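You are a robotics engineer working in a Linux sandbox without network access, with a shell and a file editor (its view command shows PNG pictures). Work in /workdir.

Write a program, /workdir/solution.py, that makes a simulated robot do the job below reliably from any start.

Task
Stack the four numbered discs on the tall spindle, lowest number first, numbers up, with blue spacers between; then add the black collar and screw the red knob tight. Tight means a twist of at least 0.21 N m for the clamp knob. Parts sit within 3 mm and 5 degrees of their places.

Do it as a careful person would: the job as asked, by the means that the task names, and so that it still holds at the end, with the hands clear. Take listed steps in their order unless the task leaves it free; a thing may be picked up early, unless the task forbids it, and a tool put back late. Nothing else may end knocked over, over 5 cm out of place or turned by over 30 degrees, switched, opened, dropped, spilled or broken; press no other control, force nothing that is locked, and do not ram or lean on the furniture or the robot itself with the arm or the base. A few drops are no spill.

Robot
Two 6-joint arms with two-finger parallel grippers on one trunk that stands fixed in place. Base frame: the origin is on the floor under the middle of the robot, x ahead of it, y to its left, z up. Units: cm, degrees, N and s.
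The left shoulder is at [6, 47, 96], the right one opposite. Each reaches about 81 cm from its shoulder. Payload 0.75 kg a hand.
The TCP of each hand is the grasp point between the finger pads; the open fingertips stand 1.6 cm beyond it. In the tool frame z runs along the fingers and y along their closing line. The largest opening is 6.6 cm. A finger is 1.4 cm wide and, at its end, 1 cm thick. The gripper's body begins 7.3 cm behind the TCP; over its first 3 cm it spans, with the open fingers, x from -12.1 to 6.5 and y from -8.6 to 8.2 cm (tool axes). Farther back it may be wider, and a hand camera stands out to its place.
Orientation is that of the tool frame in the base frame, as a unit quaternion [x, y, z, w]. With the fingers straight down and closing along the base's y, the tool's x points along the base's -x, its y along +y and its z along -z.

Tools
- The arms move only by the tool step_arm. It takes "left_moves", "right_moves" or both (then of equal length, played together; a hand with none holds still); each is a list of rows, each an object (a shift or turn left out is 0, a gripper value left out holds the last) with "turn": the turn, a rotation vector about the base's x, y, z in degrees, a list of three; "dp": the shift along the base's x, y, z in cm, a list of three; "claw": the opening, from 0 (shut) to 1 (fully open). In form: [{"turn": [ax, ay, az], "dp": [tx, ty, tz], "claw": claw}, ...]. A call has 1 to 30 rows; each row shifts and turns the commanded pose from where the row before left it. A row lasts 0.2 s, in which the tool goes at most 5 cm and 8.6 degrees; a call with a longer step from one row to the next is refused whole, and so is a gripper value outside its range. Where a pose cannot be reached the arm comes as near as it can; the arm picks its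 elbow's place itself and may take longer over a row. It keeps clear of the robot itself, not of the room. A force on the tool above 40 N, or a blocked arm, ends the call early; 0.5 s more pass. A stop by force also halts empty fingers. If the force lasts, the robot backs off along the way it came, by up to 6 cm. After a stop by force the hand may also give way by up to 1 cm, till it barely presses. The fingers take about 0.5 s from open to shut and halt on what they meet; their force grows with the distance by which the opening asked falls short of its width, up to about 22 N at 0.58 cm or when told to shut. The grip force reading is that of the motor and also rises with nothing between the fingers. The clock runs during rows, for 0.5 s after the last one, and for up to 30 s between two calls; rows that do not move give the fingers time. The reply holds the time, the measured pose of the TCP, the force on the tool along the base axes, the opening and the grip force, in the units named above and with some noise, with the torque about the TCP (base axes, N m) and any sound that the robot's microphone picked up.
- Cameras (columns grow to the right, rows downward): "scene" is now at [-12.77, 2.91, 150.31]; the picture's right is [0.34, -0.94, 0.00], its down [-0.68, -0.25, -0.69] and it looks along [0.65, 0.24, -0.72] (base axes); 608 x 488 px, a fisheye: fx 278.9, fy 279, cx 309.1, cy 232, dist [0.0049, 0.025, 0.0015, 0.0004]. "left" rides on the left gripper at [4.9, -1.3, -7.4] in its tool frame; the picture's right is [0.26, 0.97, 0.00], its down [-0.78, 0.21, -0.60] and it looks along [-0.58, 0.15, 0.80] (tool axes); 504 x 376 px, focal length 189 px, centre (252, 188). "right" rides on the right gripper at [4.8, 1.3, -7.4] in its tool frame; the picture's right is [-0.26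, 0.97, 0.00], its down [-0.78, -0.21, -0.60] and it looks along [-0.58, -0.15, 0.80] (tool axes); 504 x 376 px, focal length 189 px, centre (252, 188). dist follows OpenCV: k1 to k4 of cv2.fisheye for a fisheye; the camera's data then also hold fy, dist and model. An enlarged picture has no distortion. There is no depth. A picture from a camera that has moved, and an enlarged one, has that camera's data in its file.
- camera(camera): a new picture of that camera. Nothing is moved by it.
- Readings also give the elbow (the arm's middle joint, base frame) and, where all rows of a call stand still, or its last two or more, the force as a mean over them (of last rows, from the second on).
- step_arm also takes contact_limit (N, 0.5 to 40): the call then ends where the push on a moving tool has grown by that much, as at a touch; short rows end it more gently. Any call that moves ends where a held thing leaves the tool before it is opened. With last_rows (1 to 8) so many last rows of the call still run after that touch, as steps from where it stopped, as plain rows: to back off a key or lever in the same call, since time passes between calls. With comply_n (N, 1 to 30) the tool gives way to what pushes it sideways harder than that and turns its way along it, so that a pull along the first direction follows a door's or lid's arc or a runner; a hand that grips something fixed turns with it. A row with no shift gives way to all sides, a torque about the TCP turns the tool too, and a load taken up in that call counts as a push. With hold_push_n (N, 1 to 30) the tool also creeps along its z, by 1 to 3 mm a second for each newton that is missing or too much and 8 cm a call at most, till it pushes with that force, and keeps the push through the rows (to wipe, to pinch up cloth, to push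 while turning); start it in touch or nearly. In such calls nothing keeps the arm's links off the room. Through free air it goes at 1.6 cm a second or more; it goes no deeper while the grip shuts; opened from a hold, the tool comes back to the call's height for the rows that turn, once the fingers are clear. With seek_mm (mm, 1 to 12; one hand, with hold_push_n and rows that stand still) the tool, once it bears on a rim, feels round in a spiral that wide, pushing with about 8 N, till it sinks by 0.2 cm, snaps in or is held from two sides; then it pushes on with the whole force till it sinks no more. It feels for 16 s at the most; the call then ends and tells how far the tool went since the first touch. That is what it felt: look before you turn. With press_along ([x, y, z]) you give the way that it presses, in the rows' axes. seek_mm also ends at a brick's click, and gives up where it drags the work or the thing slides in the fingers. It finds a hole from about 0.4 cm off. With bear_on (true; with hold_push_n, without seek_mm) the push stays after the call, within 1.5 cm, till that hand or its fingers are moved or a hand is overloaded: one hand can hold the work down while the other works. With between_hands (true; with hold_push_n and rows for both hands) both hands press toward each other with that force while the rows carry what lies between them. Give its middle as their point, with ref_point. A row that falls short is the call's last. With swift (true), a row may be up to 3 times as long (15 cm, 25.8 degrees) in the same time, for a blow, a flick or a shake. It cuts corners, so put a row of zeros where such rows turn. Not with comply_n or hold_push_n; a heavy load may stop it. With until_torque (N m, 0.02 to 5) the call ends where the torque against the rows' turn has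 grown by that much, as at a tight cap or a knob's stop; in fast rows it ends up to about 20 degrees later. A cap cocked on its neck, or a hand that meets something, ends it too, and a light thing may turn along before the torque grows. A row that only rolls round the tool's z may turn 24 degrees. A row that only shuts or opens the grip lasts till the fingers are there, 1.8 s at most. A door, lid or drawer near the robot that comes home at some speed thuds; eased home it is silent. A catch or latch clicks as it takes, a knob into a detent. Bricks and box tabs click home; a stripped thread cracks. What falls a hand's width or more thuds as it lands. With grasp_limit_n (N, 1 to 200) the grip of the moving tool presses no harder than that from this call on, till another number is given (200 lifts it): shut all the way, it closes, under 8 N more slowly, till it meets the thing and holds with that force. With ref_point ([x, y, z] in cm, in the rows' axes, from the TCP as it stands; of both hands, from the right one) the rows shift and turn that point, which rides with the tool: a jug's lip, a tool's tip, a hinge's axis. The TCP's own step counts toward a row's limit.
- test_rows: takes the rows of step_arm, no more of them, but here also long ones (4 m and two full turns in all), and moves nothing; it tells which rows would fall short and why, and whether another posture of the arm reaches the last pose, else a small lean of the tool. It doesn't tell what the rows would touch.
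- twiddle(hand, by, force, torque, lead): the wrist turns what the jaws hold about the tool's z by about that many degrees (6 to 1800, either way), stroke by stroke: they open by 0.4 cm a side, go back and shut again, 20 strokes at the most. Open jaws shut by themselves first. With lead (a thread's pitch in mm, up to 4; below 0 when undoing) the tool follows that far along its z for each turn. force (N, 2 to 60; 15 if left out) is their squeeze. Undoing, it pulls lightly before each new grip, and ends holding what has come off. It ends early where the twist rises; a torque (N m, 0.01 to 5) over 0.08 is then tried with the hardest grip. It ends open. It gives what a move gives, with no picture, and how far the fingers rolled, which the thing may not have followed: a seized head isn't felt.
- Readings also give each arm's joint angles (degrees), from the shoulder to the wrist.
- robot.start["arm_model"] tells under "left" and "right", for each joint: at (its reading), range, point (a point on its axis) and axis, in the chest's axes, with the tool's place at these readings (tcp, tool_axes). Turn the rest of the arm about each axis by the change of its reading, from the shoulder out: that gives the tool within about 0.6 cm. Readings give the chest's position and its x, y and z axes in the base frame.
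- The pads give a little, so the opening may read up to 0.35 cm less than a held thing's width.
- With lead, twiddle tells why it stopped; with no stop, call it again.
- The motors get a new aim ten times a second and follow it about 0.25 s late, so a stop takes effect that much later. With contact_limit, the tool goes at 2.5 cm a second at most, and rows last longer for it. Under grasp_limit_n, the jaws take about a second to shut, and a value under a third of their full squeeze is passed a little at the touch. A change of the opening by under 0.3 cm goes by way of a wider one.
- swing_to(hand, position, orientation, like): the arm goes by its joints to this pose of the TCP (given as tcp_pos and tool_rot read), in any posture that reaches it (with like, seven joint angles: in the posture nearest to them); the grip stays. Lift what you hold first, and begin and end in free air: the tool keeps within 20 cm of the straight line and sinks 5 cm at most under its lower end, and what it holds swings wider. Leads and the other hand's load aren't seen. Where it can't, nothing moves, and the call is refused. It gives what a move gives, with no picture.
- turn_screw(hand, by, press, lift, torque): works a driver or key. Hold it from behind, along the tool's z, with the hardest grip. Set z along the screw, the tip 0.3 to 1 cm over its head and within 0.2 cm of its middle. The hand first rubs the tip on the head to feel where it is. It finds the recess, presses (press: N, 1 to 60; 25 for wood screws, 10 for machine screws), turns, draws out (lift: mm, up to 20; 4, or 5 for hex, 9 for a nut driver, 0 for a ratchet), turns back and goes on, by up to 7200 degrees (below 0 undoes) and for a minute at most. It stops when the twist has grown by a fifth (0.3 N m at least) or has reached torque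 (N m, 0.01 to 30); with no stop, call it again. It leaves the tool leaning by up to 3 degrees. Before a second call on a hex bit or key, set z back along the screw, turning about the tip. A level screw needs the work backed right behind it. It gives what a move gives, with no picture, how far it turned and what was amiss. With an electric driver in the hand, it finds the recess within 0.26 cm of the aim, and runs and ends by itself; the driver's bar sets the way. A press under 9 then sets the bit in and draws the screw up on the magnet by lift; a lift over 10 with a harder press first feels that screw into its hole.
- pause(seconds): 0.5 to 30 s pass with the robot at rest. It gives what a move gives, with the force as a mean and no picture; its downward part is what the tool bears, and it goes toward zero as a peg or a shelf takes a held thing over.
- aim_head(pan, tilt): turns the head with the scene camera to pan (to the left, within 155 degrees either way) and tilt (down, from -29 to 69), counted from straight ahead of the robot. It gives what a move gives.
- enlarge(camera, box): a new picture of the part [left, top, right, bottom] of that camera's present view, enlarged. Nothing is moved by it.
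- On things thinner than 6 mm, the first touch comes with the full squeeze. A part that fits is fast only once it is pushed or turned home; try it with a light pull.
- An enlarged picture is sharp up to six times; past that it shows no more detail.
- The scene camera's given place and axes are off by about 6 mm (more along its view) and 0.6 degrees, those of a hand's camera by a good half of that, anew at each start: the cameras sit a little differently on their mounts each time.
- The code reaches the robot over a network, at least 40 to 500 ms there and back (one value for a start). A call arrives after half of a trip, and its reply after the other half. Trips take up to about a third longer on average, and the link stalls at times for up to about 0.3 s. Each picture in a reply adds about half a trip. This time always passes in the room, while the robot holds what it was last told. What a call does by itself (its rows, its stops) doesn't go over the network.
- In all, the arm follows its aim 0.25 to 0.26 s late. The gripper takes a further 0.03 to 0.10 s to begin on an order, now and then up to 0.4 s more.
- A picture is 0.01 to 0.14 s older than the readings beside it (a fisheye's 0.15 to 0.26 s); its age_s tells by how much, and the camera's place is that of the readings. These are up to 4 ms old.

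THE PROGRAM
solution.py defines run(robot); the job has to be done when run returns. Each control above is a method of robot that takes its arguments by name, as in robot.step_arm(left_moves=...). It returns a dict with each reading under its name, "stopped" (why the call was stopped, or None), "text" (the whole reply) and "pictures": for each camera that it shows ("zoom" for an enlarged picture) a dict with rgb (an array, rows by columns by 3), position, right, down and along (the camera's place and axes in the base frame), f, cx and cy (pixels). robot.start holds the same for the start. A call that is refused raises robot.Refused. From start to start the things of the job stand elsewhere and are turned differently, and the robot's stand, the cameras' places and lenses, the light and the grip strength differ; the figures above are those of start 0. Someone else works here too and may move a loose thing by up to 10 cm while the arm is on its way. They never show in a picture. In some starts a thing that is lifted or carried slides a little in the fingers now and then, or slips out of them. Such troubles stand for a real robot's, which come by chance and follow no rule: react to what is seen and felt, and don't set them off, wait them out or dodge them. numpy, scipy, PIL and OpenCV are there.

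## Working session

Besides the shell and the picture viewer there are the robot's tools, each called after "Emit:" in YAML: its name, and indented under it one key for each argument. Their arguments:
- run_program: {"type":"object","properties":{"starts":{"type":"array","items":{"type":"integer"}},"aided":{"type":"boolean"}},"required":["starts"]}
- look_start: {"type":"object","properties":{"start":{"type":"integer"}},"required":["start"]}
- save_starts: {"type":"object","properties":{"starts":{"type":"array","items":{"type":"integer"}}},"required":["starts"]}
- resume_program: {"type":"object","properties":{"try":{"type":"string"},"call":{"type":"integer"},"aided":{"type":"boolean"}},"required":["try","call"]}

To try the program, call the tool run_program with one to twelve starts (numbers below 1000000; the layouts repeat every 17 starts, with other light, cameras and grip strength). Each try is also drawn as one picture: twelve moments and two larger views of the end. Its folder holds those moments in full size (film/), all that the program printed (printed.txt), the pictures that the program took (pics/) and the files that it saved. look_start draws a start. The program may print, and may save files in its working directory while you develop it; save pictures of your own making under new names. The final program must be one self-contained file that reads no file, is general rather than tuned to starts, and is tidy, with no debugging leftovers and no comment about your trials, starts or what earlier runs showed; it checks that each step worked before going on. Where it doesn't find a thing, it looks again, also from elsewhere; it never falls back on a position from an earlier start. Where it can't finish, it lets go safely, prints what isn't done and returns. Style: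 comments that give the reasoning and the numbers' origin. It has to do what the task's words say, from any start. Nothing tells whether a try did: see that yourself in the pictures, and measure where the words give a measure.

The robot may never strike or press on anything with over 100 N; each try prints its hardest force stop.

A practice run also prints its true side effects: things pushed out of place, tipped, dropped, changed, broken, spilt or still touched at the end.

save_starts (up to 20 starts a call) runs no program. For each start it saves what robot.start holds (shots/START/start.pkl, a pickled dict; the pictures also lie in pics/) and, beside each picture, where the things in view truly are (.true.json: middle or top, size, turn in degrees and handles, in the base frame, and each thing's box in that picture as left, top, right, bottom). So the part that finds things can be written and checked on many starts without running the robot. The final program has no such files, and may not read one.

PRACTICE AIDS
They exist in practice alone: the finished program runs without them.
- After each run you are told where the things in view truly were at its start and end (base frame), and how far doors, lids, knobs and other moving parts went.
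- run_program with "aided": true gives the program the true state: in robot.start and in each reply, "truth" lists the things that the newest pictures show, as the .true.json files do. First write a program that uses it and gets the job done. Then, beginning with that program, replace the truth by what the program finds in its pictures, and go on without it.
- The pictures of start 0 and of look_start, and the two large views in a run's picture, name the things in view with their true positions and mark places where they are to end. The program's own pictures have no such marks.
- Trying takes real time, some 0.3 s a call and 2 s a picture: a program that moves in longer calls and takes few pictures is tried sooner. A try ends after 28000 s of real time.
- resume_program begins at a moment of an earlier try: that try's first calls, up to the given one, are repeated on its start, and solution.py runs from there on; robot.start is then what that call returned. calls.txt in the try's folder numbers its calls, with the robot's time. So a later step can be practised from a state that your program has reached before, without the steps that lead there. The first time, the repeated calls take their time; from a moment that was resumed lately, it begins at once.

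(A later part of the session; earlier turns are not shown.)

```bash
cd /workdir && cat src/a_geom.py src/b_arm.py
```

```text
import collections
import contextlib
import copy
import functools
import itertools

import cv2
import numpy as np
from scipy.linalg import block_diag
from scipy.optimize import least_squares
from scipy.spatial.distance import cdist
from scipy.spatial.transform import Rotation

X, Y, Z = np.eye(3)
RANDOM = np.random.default_rng(0)


class Trouble(Exception):
    """A step did not work; the text says which."""


class Resisted(Trouble):
    """A turn was ended by the torque that it was told to stop at."""


def unit(v):
    v = np.asarray(v, float)
    return v / np.linalg.norm(v, axis=-1, keepdims=True)


def rot(degrees):
    """Matrix (or matrices) of a rotation vector."""
    return Rotation.from_rotvec(degrees, degrees=True).as_matrix()


def rotvec(R):
    return Rotation.from_matrix(R).as_rotvec(degrees=True)


def heading(degrees):
    return np.array([np.cos(np.radians(degrees)), np.sin(np.radians(degrees)), 0.0])


def frame(z, y):
    """Tool axes from the fingers' direction and the closing line."""
    z = unit(z)
    x = unit(np.cross(y, z))
    return np.column_stack([x, np.cross(z, x), z])


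def segment(a, b, n):
    """Points and tangents of a straight edge."""
    return np.linspace(a, b, n), np.tile(unit(np.subtract(b, a)), (n, 1))


def circle(centre, axis, radius, n=60):
    """Points and tangents of a circular edge, anticlockwise about its axis."""
    u = unit(np.cross(axis, [0.6, 0.7, 0.1]))
    a = np.linspace(0, 2 * np.pi, n, endpoint=False)[:, None]
    out = np.cos(a) * u + np.sin(a) * np.cross(axis, u)
    return centre + radius * out, np.cross(axis, out)


def join(*edges):
    return tuple(np.concatenate(part) for part in zip(*edges))


def sample(image, uv):
    """Picture values at any array of places; NaN outside the picture."""
    n = uv.size // 2
    places = np.zeros((n // 1024 + 1, 1024, 2), np.float32)     # remap takes no rows longer than 32767
    places.reshape(-1, 2)[:n] = np.clip(uv, -9, 9999).reshape(-1, 2)
    out = cv2.remap(image, places, None, cv2.INTER_LINEAR, borderMode=cv2.BORDER_CONSTANT, borderValue=(np.nan,) * 3)
    return out.reshape(-1, *image.shape[2:])[:n].reshape(uv.shape[:-1] + image.shape[2:])


def grid(*axes):
    return np.stack(np.meshgrid(*axes), -1).reshape(-1, len(axes))


class View:
    """A pinhole picture with its camera's pose (R: columns right, down, along)."""

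    def __init__(self, picture):
        self.rgb = np.asarray(picture["rgb"])[..., :3].astype(np.float32)
        self.C = np.array(picture["position"], float)
        self.R = Rotation.from_matrix(np.column_stack([picture[k] for k in ("right", "down", "along")])).as_matrix()
        self.f = picture["f"]
        self.centre = np.array([picture["cx"], picture["cy"]]) - 0.5    # pixel indices count from a pixel's middle
        # The logarithm makes contrast independent of exposure; the offset keeps the grain in black areas down.
        self.tone = self.whole = np.log(cv2.GaussianBlur(self.rgb.mean(2), (0, 0), 0.8) + 20)

    def but(self, **changes):
        other = copy.copy(self)
        other.__dict__.update(changes)
        return other

    def moved(self, by):
        """The same picture, its camera turned about itself (by[:3]) and shifted (by[3:])."""
        return self.but(R=rot(by[:3]) @ self.R, C=self.C + by[3:])

    def project(self, points):
        q = (points - self.C) @ self.R
        return self.centre + self.f * q[..., :2] / np.maximum(q[..., 2:], 1e-3)

    def ray(self, uv):
        d = (np.asarray(uv, float) - self.centre) / self.f
        return unit(d @ self.R[:, :2].T + self.R[:, 2])

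    def hit(self, uv, level, axis=2):
        """Where the rays through uv meet the plane with that coordinate."""
        d = self.ray(uv)
        return self.C + d * ((level - self.C[axis]) / d[..., axis:axis + 1])

    def scale(self, point):
        """Pixels to a centimetre at that point."""
        return self.f / max((point - self.C) @ self.R[:, 2], 3)

    def without(self, bodies):
        """The picture with convex bodies, each given by points on it, blanked out."""
        mask = np.zeros(self.tone.shape, np.uint8)
        for points in bodies:
            points = points[(points - self.C) @ self.R[:, 2] > 0.3]
            if len(points) > 2:
                cv2.fillConvexPoly(mask, cv2.convexHull(np.clip(self.project(points), -3e4, 3e4).astype(np.int32)), 1)
        return self.but(tone=np.where(mask, np.float32(np.nan), self.tone))

    def shows(self, points):
        return np.isfinite(sample(self.tone, self.project(points)))

    def normals(self, points, tangents):
        """Places of edge points and the unit normals there (to the tangent's right as the picture is seen)."""
        uv = self.project(points)
        t = self.project(points + 0.01 * tangents) - uv
        return uv, t[..., ::-1] * [-1, 1] / (np.linalg.norm(t, axis=-1, keepdims=True) + 1e-9)

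    def contrast(self, points, tangents, width):
        """Rise in tone across edges, over that many pixels to each side."""
        uv, n = self.normals(points, tangents)
        return np.nan_to_num(sample(self.tone, uv + width * n) - sample(self.tone, uv - width * n))

    def edges(self, points, tangents, reach, sign=0):
        """The best edge within reach (pixels) across each point: its place, its normal and whether there is one."""
        uv, n = self.normals(points, tangents)
        t = np.arange(-reach - 1.5, reach + 1.6, 0.5)
        line = uv[:, None] + t[:, None] * n[:, None]
        along = n[:, None, ::-1] * [1, -1]
        profile = sum(sample(self.tone, line + k * along) for k in (-1.5, 0, 1.5)) / 3
        slope = profile[:, 4:] - profile[:, :-4]
        sign = np.broadcast_to(sign, len(uv))[:, None]
        slope = np.where(sign == 0, np.abs(slope), slope * sign)
        peak = (slope[:, 1:-1] >= slope[:, :-2]) & (slope[:, 1:-1] > slope[:, 2:])
        slope = np.nan_to_num(slope)
        # Among clear edges the nearer one wins: strength counts by its root only.
        merit = peak * np.sqrt(np.clip(slope[:, 1:-1], 0, None)) * np.exp(-0.7 * (t[3:-3] / reach) ** 2)
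        i, row = merit.argmax(1), np.arange(len(uv))
        a, b, c = slope[row, i], slope[row, i + 1], slope[row, i + 2]
        offset = t[i + 3] + 0.25 * (a - c) / np.minimum(a - 2 * b + c, -1e-9)
        found = (merit.max(1) > 0) & (b > 0.03)
        return uv + np.where(found, offset, 0)[:, None] * n, n, found


def search(scores, spread, tries=3000):
    """Best offset by rounds of random tries, one round a scoring function; spread is the root of their covariance."""
    z = 1.2 * RANDOM.normal(size=(3 * tries, len(spread)))
    for score in scores:
        best = z[np.argsort(0.5 * (z * z).sum(1) - score(z @ spread.T))[:tries // 40]]
        # Differences between good tries are steps of the right size along the right directions.
        a, b, c = best[RANDOM.integers(len(best), size=(3, tries))]
        z = np.vstack([best, a + RANDOM.uniform(0, 0.6, (tries, 1)) * (b - c)])
    return spread @ best[0]


Fit = collections.namedtuple("Fit", "x covariance hits")


def fit_edges(model, spread, reaches, start=None, noise=0.4):
    """Fit offsets so that modelled edges fall on those in the pictures.

    model(x) lists (view, points, tangents, sign of the contrast or 0). spread is the root of the offsets' covariance.
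    The covariance returned is that of the edges alone; hits counts, for each curve, the points that lie on an edge.
    """
    z = np.zeros(len(spread)) if start is None else np.linalg.solve(spread, start)
    for reach in reaches:
        seen = [view.edges(points, tangents, reach, sign) for view, points, tangents, sign in model(spread @ z)]

        def misses(z):
            return [((curve[0].project(curve[1]) - uv) * n).sum(1)[found]
                    for curve, (uv, n, found) in zip(model(spread @ z), seen)]

        def residuals(z):
            r = np.concatenate(misses(z)) / max(noise, reach / 5)
            # Cauchy's loss, so that wrong edges lose their pull; the prior stays quadratic.
            return np.r_[z, np.sign(r) * np.sqrt(np.log1p(r * r))]

        result = least_squares(residuals, z, max_nfev=12)
        z, slopes = result.x, result.jac[len(z):]
    covariance = spread @ np.linalg.inv(slopes.T @ slopes + 1e-4 * np.eye(len(z))) @ spread.T
    return Fit(spread @ z, covariance, np.array([np.sum(np.abs(m) < 2.5 * noise) for m in misses(z)]))


# ---------------------------------------------------------------- arms

# Link lengths, the upper arm's kink and the joint ranges are those of robot.start["arm_model"]. The ranges are drawn
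# in a little, and the elbow stays 9 degrees short of straight, where the arm would lose a direction.
UPPER, KINK, FORE, HAND = 30.585, 11.23, 30.0, 20.0
LOW = np.array([-170, -98, 20, -170, -100, -170])
HIGH = np.array([170, 68, 150, 170, 121, 170])
OPEN = 6.6

# What the readings do not know, with its likely size: the zero of each joint (degrees; the stated 2 to 6 lie mostly in
# the wrist), the camera's place (cm) and turn (degrees) on the tool, and the shift (cm) and tilt (degrees) of the arm's
# base against the table. Camera poses follow this model to within FLEX (turn in degrees, place in cm).
ERRORS = np.array([1, 0.6, 0.6, 3, 2.5, 3] + [0.4] * 3 + [0.35] * 3 + [1.2, 1.0, 0.15] + [0.35] * 2)
FLEX = np.array([0.08] * 3 + [0.04] * 3)


def about(axis, degrees):
    """Rotation about a coordinate axis (quicker than rot)."""
    c, s = np.cos(np.radians(degrees)), np.sin(np.radians(degrees))
    if axis == "x":
        return np.array([[1, 0, 0], [0, c, -s], [0, s, c]])
    return np.array([[c, 0, s], [0, 1, 0], [-s, 0, c]] if axis == "y" else [[c, -s, 0], [s, c, 0], [0, 0, 1]])


class Link:
    """The robot, with its latest readings."""

    def __init__(self, robot):
        self.robot, self.last = robot, dict(robot.start)

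    def call(self, name, **arguments):
        reply = getattr(self.robot, name)(**arguments)
        self.last.update(reply)
        return reply


class Arm:
    """One arm, commanded by true poses. Postures (q) are joint angles as they are read."""

    def __init__(self, link, name):
        self.link, self.name, self.side = link, name, 1 if name == "left" else -1
        self.shoulder = np.array([6.0, 47.0 * self.side, 96.0])
        self.errors = np.zeros(len(ERRORS))
        self.doubt = np.diag(ERRORS ** 2)   # their covariance
        self.sightings = []
        self.aim = self.read()              # the commanded pose, which the robot does not report
        self.way = np.zeros(6)              # which way each joint was last driven
        self.learnt = np.zeros((2, 6))      # lag beyond the friction model, for either way
        self.held = None                    # the Thing in its fingers
        self.exit = []                      # poses that lead from where it works back into free air
        self.snags = []                     # postures in which the present step has gone wrong

    def read(self):
        last = self.link.last
        return np.array(last[self.name + "_tcp_pos"]), Rotation.from_quat(last[self.name + "_tool_rot"]).as_matrix()

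    def true(self, q, errors=None):
        """TCP, tool axes and elbow as they truly lie in that posture."""
        errors = self.errors if errors is None else errors
        p, R, elbow = self.forward(q + errors[:6])
        tilt, base = self.base(errors)
        return base + tilt @ p, tilt @ R, base + tilt @ elbow

    def base(self, errors):
        tilt = about("x", errors[15]) @ about("y", errors[16])
        return tilt, self.shoulder + errors[12:15] - tilt @ self.shoulder

    def pose(self):
        return self.true(self.joints())[:2]

    def width(self):
        return self.link.last[self.name + "_width"]

    def joints(self):
        """Joint angles, refined from the tool's pose, which is reported more finely than they are."""
        coarse = np.delete(self.link.last[self.name + "_joint angles"], 2)
        fine = [q for q in self.inverse(*self.read()) if np.abs(q - coarse).max() < 1.5]
        return fine[0] if fine else coarse

    def forward(self, q):
        """TCP, tool axes and elbow as the readings would give them."""
        m = -self.side
        base = about("z", m * q[0])
        elbow = self.shoulder + UPPER * (base @ about("y", q[1] + KINK))[:, 2]
        fore = base @ about("y", q[1] + q[2])
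        R = fore @ about("z", m * q[3]) @ about("y", q[4]) @ about("z", m * q[5])
        return elbow + FORE * fore[:, 2] + HAND * R[:, 2], R, elbow

    def inverse(self, p, R):
        """Both wrist postures, elbow up, for a pose in the readings' frame."""
        m = -self.side
        w = p - HAND * R[:, 2] - self.shoulder
        d = np.linalg.norm(w)
        if not 5 < d < UPPER + FORE:
            return []
        waist = np.degrees(np.arctan2(w[1], w[0]))
        lift = np.degrees(np.arccos(w[2] / d) - np.arccos((UPPER ** 2 + d * d - FORE ** 2) / (2 * UPPER * d))) - KINK
        bend = np.degrees(np.arccos((d * d - UPPER ** 2 - FORE ** 2) / (2 * UPPER * FORE))) + KINK
        M = (about("z", waist) @ about("y", lift + bend)).T @ R
        a, b, c = np.degrees([np.arctan2(M[1, 2], M[0, 2]), np.arccos(np.clip(M[2, 2], -1, 1)),
                              np.arctan2(M[2, 1], -M[2, 0])])
        return [(np.array([m * waist, lift, bend, m * a + k, s * b, m * c + k]) + 180) % 360 - 180
                for k, s in ((0, 1), (180, -1))]

    def postures(self, p, R, slack=0):
        """The postures within the joints' ranges for a true pose."""
        tilt, base = self.base(self.errors)
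        options = [(q - self.errors[:6] + 180) % 360 - 180 for q in self.inverse((p - base) @ tilt, tilt.T @ R)]
        return [q for q in options if np.all(q > LOW - slack) and np.all(q < HIGH + slack)]

    def line(self, q, p, R, step, slack=0, before=()):
        """Postures along a straight move from q to a true pose, step cm apart; None if the arm cannot follow it."""
        p0, R0, _ = self.true(q)
        turn = rotvec(R @ R0.T)
        n = int(np.ceil(max(np.linalg.norm(p - p0) / step, np.linalg.norm(turn) / (2.5 * step), 1)))
        path = [*before, q]
        for k in range(1, n + 1):
            options = [q for q in self.postures(p0 + (p - p0) * k / n, rot(turn * k / n) @ R0, slack)
                       if np.abs(q - path[-1]).max() < 10 + 10 * step]
            if not options:
                return None
            path.append(options[0])
        return path

    def camera(self, q, given, errors=None):
        """True place and axes of the hand's camera, from those that the readings give for it in posture q."""
        errors = self.errors if errors is None else errors
        p0, R0, _ = self.forward(q)
        p, R, _ = self.true(q, errors)
        return p + R @ (R0.T @ (given[0] - p0) + errors[6:9]), R @ rot(errors[9:12]) @ R0.T @ given[1]

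    def camera_offset(self, q, given, C, R, errors):
        """Turn and shift from a camera pose to that which these errors would give."""
        place, axes = self.camera(q, given, errors)
        return np.r_[rotvec(axes @ R.T), place - C]

    def camera_spread(self, q, given):
        """Root of the covariance of the camera's pose."""
        C, R = self.camera(q, given)
        J = np.column_stack([self.camera_offset(q, given, C, R, self.errors + 0.01 * e) / 0.01
                             for e in np.eye(len(ERRORS))])
        return np.linalg.cholesky(J @ self.doubt @ J.T + 4 * np.diag(FLEX ** 2))

    def calibrate(self, q, given, C, R, covariance):
        """Add a camera pose that was measured against the table, and fit the errors to all of them."""
        self.sightings.append((q, given, C, R, np.linalg.inv(np.linalg.cholesky(covariance + np.diag(FLEX ** 2)))))

        def residuals(errors):
            r = np.concatenate([weight @ self.camera_offset(*seen, errors) for *seen, weight in self.sightings])
            return np.r_[errors / ERRORS, 2 * np.sign(r) * np.sqrt(np.log1p(r * r / 4))]

        result = least_squares(residuals, self.errors, x_scale=ERRORS)
        self.errors, self.doubt = result.x, np.linalg.inv(result.jac.T @ result.jac)

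    def lag(self, q, way):
        """Command minus angle at which each joint just moves that way (0: the middle of its dead band).

        Measured by ramping each joint to and fro. The shoulder's and elbow's friction grows with the weight they
        bear, and nearly cancels their sag on the way down.
        """
        p, R, elbow = self.forward(q)
        reach = np.linalg.norm((p - 0.5 * HAND * R[:, 2] - self.shoulder)[:2])
        minus = np.array([-0.17, -0.45 - 0.042 * reach, -0.87, -0.15, -0.15, -0.2]) + self.learnt[0]
        plus = np.array([0.17, -0.1, 0.15, 0.2, 0.25, 0.2]) + self.learnt[1]
        return (plus + minus) / 2 + way * (plus - minus) / 2

    def learn(self, before, target):
        """Put part of what a joint missed its target by into its lag, unless it had next to nothing to do."""
        now = self.joints()
        part = 0.35 * min((now[2] - KINK) / 50, 1) ** 2     # near a straight elbow a miss is mostly scatter
        for j in range(6):
            if self.way[j] * (target[j] - before[j]) > 0.15:
                side = int(self.way[j] > 0)
                self.learnt[side, j] = np.clip(self.learnt[side, j] + part * (target[j] - now[j]), -1, 1)

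    def play(self, rows, **limits):
        for k in range(0, len(rows), 30):
            self.check(self.link.call("step_arm", **{self.name + "_moves": rows[k:k + 30]}, **limits))

    def check(self, reply):
        """After a stop the command is no longer known; a swing to where the arm stands makes it so again."""
        if reply["stopped"]:
            self.aim = self.read()
            if "force" in reply["stopped"] or "block" in reply["stopped"]:
                self.snags.append(self.joints())
            with contextlib.suppress(self.link.robot.Refused):
                self.swing_to(self.joints())
            kind = Resisted if "torque" in reply["stopped"] else Trouble
            raise kind(f"the {self.name} arm {reply['stopped']}")

    def follow(self, path, **limits):
        """Through postures that lie one row apart, each joint led by its lag."""
        rows = []
        for a, b in zip(path, path[1:]):
            # A joint with next to nothing to do rests mid-band, where the command's scatter cannot move it.
            self.way = np.sign(b - a) * (np.abs(b - a) * (len(path) - 1) > [0.02, 0.03, 0.04, 0.06, 0.06, 0.15])
            p, R, _ = self.forward(b + self.lag(b, self.way))
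            shift, turn = p - self.aim[0], rotvec(R @ self.aim[1].T)
            # Where the shoulder turns about, its lag alone can come to more than a row's 5 cm.
            n = int(max(np.linalg.norm(shift) / 4.9, np.linalg.norm(turn) / 8.5)) + 1
            rows += [{"dp": (shift / n).tolist(), "turn": (turn / n).tolist()}] * n
            self.aim = p, R
        self.play(rows, **limits)

    def glide(self, p, R, step=1.0, free=True):
        """Straight to a true pose at step cm a row. Only moves through free air tell about the joints' lag."""
        path = self.line(self.joints(), p, R, step, slack=4)
        if path is None:
            raise Trouble(f"the {self.name} arm cannot reach that far")
        self.follow(path)
        if free:
            self.learn(path[0], path[-1])

    def settle(self, p, R, within=0.1):
        """Repeat a move until the readings are there; a single one scatters by a millimetre, at full stretch by five."""
        for allowed in within + 0.1 * np.maximum(np.arange(-2, 8), 0):
            now, axes = self.pose()
            if np.linalg.norm(now - p) < min(allowed, 0.5) and np.linalg.norm(rotvec(R @ axes.T)) < 0.3 + 4 * allowed:
                return
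            self.glide(p, R)
        raise Trouble(f"something holds the {self.name} hand back")

    def stir(self, p, R, radius):
        """Once round a level circle about a true pose, and back to that."""
        path = [self.joints()]
        for offset in [radius * heading(angle) for angle in range(0, 361, 30)] + [0]:
            path = self.line(path[-1], p + offset, R, 1.0, slack=4, before=path[:-1]) or path
        self.follow(path)

    def leave(self):
        """Back into free air, as far along the way as the arm reaches."""
        while self.exit:
            (p, R), start = self.exit.pop(0), self.pose()[0]
            for share in (1, 0.7, 0.4):
                if self.line(self.joints(), start + share * (p - start), R, 1.0, slack=4):
                    self.glide(start + share * (p - start), R, free=False)
                    break

    def swing_to(self, q):
        way = np.sign(q - self.joints())
        p, R, _ = self.forward(q + self.lag(q, way))
        reply = self.link.call("swing_to", hand=self.name, position=p.tolist(),
                               orientation=Rotation.from_matrix(R).as_quat().tolist(), like=np.insert(q, 2, 0).tolist())
        self.aim, self.way = (p, R), way
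        return reply

    def grip(self, *widths):
        """To an opening, or slowly through several."""
        self.play([{"claw": float(np.clip(width / OPEN, 0, 1))} for width in widths] + [{}])
```

```bash
cd /workdir && cat src/c_room.py src/f_plan.py
```

```text
# ---------------------------------------------------------------- the bench and what stands on it

# The fixture's dimensions, measured in pictures. Places count from the foot of the spindle, on the table.
TABLE = 80.0
SLOTS, SLOT, TABLE_END = np.arange(-7.48, 13, 5), 0.78, 37.5
PLATE = np.array([3.8, 3.21, 0.6])                 # the spindle's foot: half length, half width, height
POST, POST_TOP, ROD, ROD_TOP = 1.6, 5.5, 0.24, 15.4     # radius and top of the shoulder and of the rod
RACKS = np.array([[x, y, 5.75] for x in (-3.0, 9.0) for y in (13.88, 27.38)])    # the discs' middles
RADIUS = {"disc": 5.25, "spacer": 1.6, "collar": 2.2, "knob": 1.6}
HEIGHT = {"disc": 0.6, "spacer": 1.8, "collar": 1.2, "knob": 2.1}
COUNTS = {"spacer": 3, "collar": 1, "knob": 1}

# The hand as spheres (x, y, z, radius) in tool axes. A finger's y counts from its pad.
FINGER = np.array([[s * x, r, z, r] for s in (-1, 1) for x, z, r in (
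    (0.2, 1.1, 0.5), (0.25, 0.3, 0.55), (0.35, -0.6, 0.65), (0.45, -1.6, 0.8), (0.8, -2.8, 1.1), (1.2, -4.5, 1.6),
    (1.2, -6.2, 1.6))])
BODY = np.array([[x, y, -8.9, 1.7] for x in (-0.9, 0.9) for y in np.linspace(-7.1, 7.1, 9)]            # rail
                + [[-9.3, 0, -10.7, 3.4], [-5, 0, -12.5, 2.2], [5.2, 0, -8.8, 2.3]]                    # housing, camera
                + [[0, 0, z, 3.2] for z in (-12.5, -16, -20)])                                         # wrist
MARGIN = 4.0        # kept in swings, where the arm trails its aim by up to 2 cm


def block(low, high):
    return np.add(low, high) / 2, np.subtract(high, low) / 2, None


def drum(centre, radius, length, axis=2):
    return centre, np.array([radius, length / 2]), axis


def distance(points, solid):
    """From points to a block or drum; negative inside."""
    centre, half, axis = solid
    d = np.abs(points - centre)
    if axis is not None:
        d = np.stack([np.hypot(d[..., axis - 1], d[..., axis - 2]), d[..., axis]], -1)
    d = d - half
    return np.linalg.norm(np.maximum(d, 0), axis=-1) + np.minimum(d.max(-1), 0)


def hull(solid):
    """Points whose convex hull is the solid."""
    centre, half, axis = solid
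    if axis is None:
        return centre + half * grid([-1, 1], [-1, 1], [-1, 1])
    along = np.eye(3)[axis]
    return np.vstack([circle(centre + s * half[1] * along, along, half[0], 20)[0] for s in (-1, 1)])


def spheres(arm, q, width, loaded=True):
    """Spheres that cover the arm in that posture (the fingers' come first), and what it holds."""
    p, R, elbow = arm.true(q)
    finger = FINGER + [0, width / 2, 0, 0]
    hand = np.vstack([finger, finger * [1, -1, 1, 1], BODY] + ([arm.held.balls()] if loaded and arm.held else []))
    links = np.vstack([np.linspace(p - HAND * R[:, 2], elbow, 7)[1:], np.linspace(elbow, arm.shoulder, 7)[1:4]])
    return np.vstack([np.c_[p + hand[:, :3] @ R.T, hand[:, 3]], np.c_[links, np.full(len(links), 3.5)]])


# A straight path through poses, begun in posture q; gap is its least clearance.
Way = collections.namedtuple("Way", "merit gap q poses")


def best(ways):
    return max(filter(None, ways), key=lambda way: way.merit, default=None)


class Thing:
    def __init__(self, kind, centre, axis=2):
        self.kind, self.centre, self.number = kind, np.array(centre, float), None
        self.axis = axis                            # 0 for a disc that stands on edge in its rack
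        self.home = self.centre.copy()              # where it was found; for a disc, its rack
        self.place = self.up = None                 # its middle and that side in tool axes, while it is held

    def balls(self):
        """Spheres that cover it while it is held, in tool axes."""
        radius, ball = RADIUS[self.kind], max(HEIGHT[self.kind] / 2, 1)
        return np.insert(circle(self.place, self.up, radius - 0.8 * ball, int(4 * radius))[0], 3, ball, axis=1)

    def pose(self, centre, bearing):
        """The tool's pose that holds it face up with its middle there, turned about the vertical by the bearing."""
        R = about("z", bearing) @ frame(self.up, [0.3, 0.7, 0.6]).T
        return centre - R @ self.place, R

    def solid(self):
        return drum(self.centre, RADIUS[self.kind], HEIGHT[self.kind], self.axis)

    def __str__(self):
        return self.kind if self.number is None else f"{self.kind} {self.number}"


class Room:
    """Where things are, and how the arms get about between them."""

    def __init__(self, link):
        self.link = link
        self.left, self.right = Arm(link, "left"), Arm(link, "right")
        self.foot = None        # of the spindle
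        self.loose = []         # things in the racks or on the table
        self.stack = []         # things on the spindle

    def other(self, arm):
        return self.left if arm is self.right else self.right

    def top(self):
        return self.foot[2] + POST_TOP + sum(HEIGHT[thing.kind] for thing in self.stack)

    def racks(self):
        """Each rack is a flange with two walls on it."""
        return [block(place - [half, 4.1, 0], place + [half, 4.1, height])
                for place in self.foot + RACKS * [1, 1, 0] for half, height in ((1.9, 0.4), (1.0, 2.8))]

    def spindle(self):
        return [block(self.foot - PLATE * [1, 1, 0], self.foot + PLATE),
                drum(self.foot + Z * POST_TOP / 2, POST, POST_TOP), drum(self.foot + Z * ROD_TOP / 2, ROD, ROD_TOP)]

    def things(self, but=None):
        return [thing.solid() for thing in self.loose + self.stack if thing is not but]

    def furniture(self):
        platform = block([-50, -70, 0], [18, 70, 83.3])     # the robot's own
        if self.foot is None:
            return [platform, block([18, -100, 0], [100, 100, 97]), block([62, -100, 0], [100, 100, 200])]
        # Behind the slotted table stand a laptop and a test rig; the rig's button box lies a little nearer.
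        return [platform, block(self.foot + [29, -100, 0], self.foot + [100, 100, 100]),
                block(self.foot + [23, -49, 0], self.foot + [40, -35, 7])] + self.racks() + self.spindle()

    def gaps(self, arm, path, width, working=None):
        """The arm's distance from everything else, for each posture of a path.

        When it is working on a thing, that thing does not count, and the fingers may come close to what lies under it.
        """
        balls = np.array([spheres(arm, q, width, not working) for q in path])
        points = balls[..., :3]
        level = min(arm.true(q)[0][2] for q in path) if self.stack else 0
        under = [thing for thing in self.stack if thing.centre[2] < level and thing is not working]
        floor = np.min([points[..., 2] - TABLE] + [distance(points, thing.solid()) for thing in under], 0)
        if working:     # heights are known best, so a gap to what lies underneath counts threefold
            floor = 3 * floor - 2 * balls[..., 3]
            floor[:, :2 * len(FINGER)] = np.inf
        solids = self.furniture() + [thing.solid() for thing in self.loose + self.stack if thing not in under + [working]]
        other = self.other(arm)
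        theirs = spheres(other, other.joints(), other.width(), not working)
        apart = (cdist(points.reshape(-1, 3), theirs[:, :3]) - theirs[:, 3]).min(1).reshape(floor.shape)
        return (np.min([floor, apart] + [distance(points, solid) for solid in solids], 0) - balls[..., 3]).min(1)

    def way(self, arm, poses, width, working):
        """The best Way to go straight through the poses (TCP, axes), or None. A flawless one has a merit of about 2."""
        ways = []
        for q in arm.postures(*poses[0]):
            path = [q]
            for pose in poses[1:]:
                path = path and arm.line(path[-1], *pose, 2.0, before=path[:-1])
            # With the wrist or the elbow nearly straight, small moves of the tool need large ones of two joints. The
            # elbow scatters by 0.15 degrees when it reads 70, by 0.4 at 39 and by 0.8 at 28.
            elbow, wrist = np.abs(path)[:, [2, 4]].min(0) if path else (0, 0)
            if wrist > 12:
                gap = self.gaps(arm, path, width, working).min()
                merit = min(5 * gap - 1.6, gap, 1.5 + gap / 4, 2.5) - max(35 - wrist, 0) / 20 - max(55 - elbow, 0) / 12
                merit -= 1.5 * sum(np.abs(path - snag).max(1).min() < 15 for snag in arm.snags)
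                ways.append(Way(merit - np.abs(q - arm.joints()).sum() / 1000 - abs(q[3]) / 400, gap, q, poses))
        return best(ways)

    def passable(self, arm, a, b):
        """Whether a swing from posture a to b is clear, and one that swing_to accepts."""
        path = np.linspace(a, b, 3 + int(np.abs(b - a).max() / 4))
        tcp = np.array([arm.forward(q)[0] for q in path])
        chord = np.linspace(tcp[0], tcp[-1], 20)
        if cdist(tcp, chord).min(1).max() > 18 or tcp[:, 2].min() < chord[:, 2].min() - 4:
            return False
        gap = self.gaps(arm, path, arm.width())
        # An end that lies within the margin has to be left briskly.
        ends = [gap[k] - 0.3 + 0.25 * np.linalg.norm(tcp - tcp[k], axis=1) for k in (0, -1)]
        return np.all(gap > np.minimum(MARGIN, np.minimum(*ends)))

    def routes(self, arm, start, goal):
        """Clear routes as lists of postures: the direct one, then by way of one or two raised postures."""
        if self.passable(arm, start, goal):
            yield [goal]
        vias = start + RANDOM.uniform(size=(150, 1)) * (goal - start) + [0, -12, -3, 0, 0, 0]
        vias = np.clip(vias + RANDOM.normal(size=vias.shape) * [12, 12, 15, 20, 20, 20], LOW, HIGH)
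        vias = vias[self.gaps(arm, vias, arm.width()) > MARGIN + 1]
        out, back = [], []
        for via in sorted(vias, key=lambda q: np.linalg.norm(q - start) + np.linalg.norm(q - goal)):
            leaves, arrives = self.passable(arm, start, via), self.passable(arm, via, goal)
            if leaves and arrives:
                yield [via, goal]
            out += [via] * int(leaves)
            back += [via] * int(arrives)
        for a, b in itertools.islice(itertools.product(out[:15], back[:15]), 200):
            if self.passable(arm, a, b):
                yield [a, b, goal]

    def travel(self, arm, goal):
        arm.leave()
        for _ in range(4):
            start = arm.joints()
            for route in self.routes(arm, start, goal):
                try:
                    for q in route:
                        arm.check(arm.swing_to(q))
                    return
                except self.link.robot.Refused:
                    if np.abs(arm.joints() - start).max() > 1:
                        break
        raise Trouble(f"the {arm.name} arm finds no clear way")

    def park(self, arm):
        """Upright beside its shoulder, where it hides nothing from the scene camera."""
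        goal = np.array([0.0, -50, 120, 0, 100, 0])
        if np.abs(arm.joints() - goal).max() > 5:
            self.travel(arm, goal)


# ---------------------------------------------------------------- choosing grips and paths

DEEP = 4.2          # TCP to a held disc's middle: the fingertips then stay 1 cm clear of a spacer under it
DISC_OPENING = 3.0
PLAY = 1.1          # by which the fingers open beyond a small part
SEATED = 0.45       # the knob drops this far over the rod's tip before its thread takes
HANDOVER = np.array([33.0, 0, 108])     # in easy reach of both hands, and above everything on the table
BEARINGS = range(0, 360, 10)
# The fingers' leans out of the vertical on a small part. With one below 0 the camera hangs under the hand, and sees the
# part too flat to measure it as well as the rod asks for.
LEANS = (0, 15, 30, 45)
ALL_LEANS = LEANS + (-15, -30, -45)
FAIR = 0.3          # the merit of a way with 1 cm to spare and some drawback
GRAZE = -0.3        # the spheres stand out of the hand by more than this, so such a gap still does as a last resort
Plan = collections.namedtuple("Plan", "merit arm lean way")


def opening(thing):
    return DISC_OPENING if thing.kind == "disc" else 2 * RADIUS[thing.kind] + PLAY


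def suppose(thing, lean):
    """Set how a small part will lie in leaning fingers, whose tips end 0.25 cm above its underside."""
    sine, cosine = np.sin(np.radians(lean)), np.cos(np.radians(lean))
    reach = (HEIGHT[thing.kind] / 2 - 0.25 - 0.5 * abs(sine)) / cosine
    thing.place, thing.up = (1.6 - reach) * Z, sine * X - cosine * Z


def worse(way, by):
    return way and way._replace(merit=way.merit - by)


class Planner:
    def __init__(self, room):
        self.room = room

    def rack_way(self, arm, disc, centre):
        """How to come down on the rim of a disc that is racked there, or to put the held one there."""
        ways = []
        for lean, side, share in itertools.product(range(0, 66, 5), (1, -1), (1, 0.6, 0.2)):
            R = frame(about("x", -arm.side * lean) @ -Z, side * X)
            # Pointing past the disc's middle (a share under 1), the hand clears a neighbour or the rod better.
            p = centre + (-R @ disc.place if arm.held else DEEP * about("x", -arm.side * lean * share) @ Z)
            way = self.room.way(arm, [(p + 7 * Z, R), (p, R)], DISC_OPENING, disc)
            ways.append(worse(way, lean / 100 + (1 - share)))
        return best(ways)

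    def offer_way(self, disc):
        """Where the left hand holds a disc out, upright, and how it draws back."""
        ways = []
        for lean in (55, 70, 85):
            R = frame(about("x", -lean) @ -Z, -X * np.sign(disc.up[1]))
            p = HANDOVER - R @ disc.place
            way = self.room.way(self.room.left, [(p, R), (p - 7 * R[:, 2], R)], DISC_OPENING, disc)
            ways.append(worse(way, max(3.4 - p[1] + HANDOVER[1], 0)))      # its fingers well on its own side
        return best(ways)

    def take_way(self, centre, face, disc):
        """How the right hand comes for the other side of that disc."""
        ways = []
        for lean, side in itertools.product((55, 70, 85), (1, -1)):
            toward = about("x", lean) @ -Z
            R = frame(toward - face * (toward @ face), side * face)
            p = centre - DEEP * R[:, 2]
            ways.append(self.room.way(self.room.right, [(p - 8 * R[:, 2], R), (p, R)], DISC_OPENING, disc))
        return best(ways)

    def table_way(self, arm, thing, centre):
        """How to come down on a small part that stands there, or to set it down there."""
        ways = []
        for bearing in BEARINGS:
            p, R = thing.pose(centre, bearing)
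            ways.append(self.room.way(arm, [(p - 6 * R[:, 2] + Z, R), (p, R)], opening(thing), thing))
        return best(ways)

    def rod_way(self, arm, thing):
        """How to lower a thing over the rod, as far as the hand can go with it, and to draw the hand away."""
        room, ways, half = self.room, [], HEIGHT[thing.kind] / 2
        if thing.kind == "disc":
            # The finger under it needs room above the stack, and the hand's rail, 8.6 below the TCP, above the table
            # or a part on it.
            lows = [(max(room.top() + 0.5, TABLE + 9.5 + lift), lift) for lift in (0, 1.5, 2.5)]
        else:       # the rod's tip must stay short of the palm
            lows = [(max(room.top() + 0.15, TABLE + 7), 0)]
        for (low, lift), bearing in itertools.product(lows, BEARINGS):
            p, R = thing.pose(room.foot * [1, 1, 0] + half * Z, bearing)
            poses = [(p + (TABLE + ROD_TOP + 3) * Z, R), (p + low * Z, R)]
            if thing.kind == "disc":
                back = poses[1][0] - (RADIUS["disc"] + 3.2 - thing.place[2]) * R[:, 2]
                poses += [(back, R), (back + 6 * Z, R)]
            way = room.way(arm, poses, opening(thing), thing)
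            hidden = thing.kind == "disc" and R[0, 2] > 0.3      # the arm would come between it and the scene camera
            ways.append(worse(way, 0.5 * lift + 2.5 * hidden))
        return best(ways)

    def grips(self, leans):
        """Grips on a small part as (drawback, arm, lean); first upright fingers, and the arm on the spindle's side."""
        grips = [(max(lean / 60, -lean / 30) + 0.3 * (arm is self.room.left), arm, lean)
                 for arm in (self.room.right, self.room.left) for lean in leans]
        return sorted(grips, key=lambda grip: grip[0])

    def choose(self, thing, leans, *planners):
        """The Plan whose grip suits all these planners best, with the first one's way; or None."""
        plan = None
        for drawback, arm, lean in self.grips(leans):
            if plan and plan.merit > 1.8 - drawback:
                break
            suppose(thing, lean)
            ways = list(itertools.takewhile(lambda way: way and way.gap > GRAZE, (find(arm) for find in planners)))
            if len(ways) == len(planners):
                worst, *others = sorted(way.merit for way in ways)      # a second poor way is a risk on top
                merit = worst + sum(min(other - FAIR, 0) for other in others) - drawback
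                plan = best([plan, Plan(merit, arm, lean, ways[0])])
        if plan:
            suppose(thing, plan.lean)
        return plan

    def carry(self, thing, *centres):
        """The Plan to take a small part up, and to set it down at these places."""
        return self.choose(thing, ALL_LEANS, *[functools.partial(self.table_way, thing=thing, centre=centre)
                                               for centre in (thing.centre, *centres)])

    def direct(self, thing, centre, leans=LEANS):
        """The Plan to fetch a small part from there and put it straight on the rod."""
        return self.choose(thing, leans, functools.partial(self.table_way, thing=thing, centre=centre),
                           functools.partial(self.rod_way, thing=thing))

    def relay(self, thing, least=-np.inf):
        """A spot from which a small part can well go onto the rod, and a Plan above that merit to take it there."""
        first = self.carry(thing)
        if not first or first.merit < least:
            return None
        spots = [spot for spot in self.free_spots(thing) if np.linalg.norm(spot - first.arm.shoulder) < 69]
        options = []
        for spot in spots[::1 + len(spots) // 25]:
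            onward = self.direct(thing, spot)
            plan = onward and onward.merit > least and self.carry(thing, spot)
            if plan and plan.merit > least:
                options.append((min(onward.merit, FAIR) + min(plan.merit, first.merit - 0.3, FAIR), spot, plan))
                if onward.merit > FAIR and plan.merit > min(first.merit - 0.5, FAIR):
                    break
        return max(options, key=lambda option: option[0])[1:] if options else None

    def hemmed_in(self, thing):
        """Whether a small part will be hard to get at once the discs have gone from the racks to the spindle."""
        if np.linalg.norm(thing.centre - self.room.foot) > 15:
            return False
        later = Planner(copy.copy(self.room))
        later.room.loose = [other for other in self.room.loose if other.kind != "disc"]
        later.room.stack = [Thing("disc", self.room.foot + (POST_TOP + 0.3 + 2.4 * k) * Z) for k in range(4)]
        now, then = self.carry(thing), later.carry(thing)
        return now and (not then or then.merit < min(now.merit - 0.5, FAIR))

    def free_racks(self):
        return [rack for rack in self.room.foot + RACKS if all(distance(rack, solid) > 0 for solid in self.room.things())]

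    def free_spots(self, thing):
        """Middles for a small part to stand at, clear of all else; first those beyond the hand that brings a disc."""
        room = self.room
        spots = room.foot + grid(np.arange(-7.5, 14, 3.5), np.arange(-36, 34, 3), [HEIGHT[thing.kind] / 2])
        gap = np.min([distance(spots, solid) for solid in room.things(thing) + room.furniture()], 0)
        return sorted(spots[gap > RADIUS[thing.kind] + 2], key=lambda spot: np.linalg.norm(spot - room.foot - [0, -29, 0]))

    def stroke(self, knob):
        """The arm, its postures 6 degrees apart for a long clockwise stroke round the knob, and its way to their middle.

        Upright fingers only roll. Where the arm is too short for them they lean, and the whole hand goes round.
        """
        room, strokes = self.room, []
        for drawback, arm, lean in self.grips(ALL_LEANS):
            suppose(knob, lean)
            runs = []
            for bearing in range(720, 0, -6):
                # Near a straight elbow or wrist the joints' scatter would strain the grip.
                for q in arm.postures(*knob.pose(knob.centre, bearing)):
                    if q[2] > 44 and abs(q[4]) > 25 and abs(q[5]) < 150:
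                        going = [run for run in runs if np.abs(run[-1] - q).max() < 10]
                        going[0].append(q) if going else runs.append([q])
            for run in sorted(runs, key=len)[-1:]:
                run = run[max(len(run) - 31, 0) // 2:][:31]        # one call's worth, from the middle
                p, R, _ = arm.true(run[len(run) // 2])
                above = p - 4.5 * R[:, 2], R
                out = arm.line(run[len(run) // 2], *above, 2.0)
                gap = room.gaps(arm, run + out, opening(knob), knob).min() if out else 0
                if gap > 1 and len(run) > 6:
                    way = Way(min(len(run), 20) / 10 - drawback, gap, out[-1], [above, (p, R)])
                    strokes.append((arm, run, way))
        if not strokes:
            raise Trouble("no arm has room to turn the knob")
        return max(strokes, key=lambda stroke: stroke[2].merit)
```

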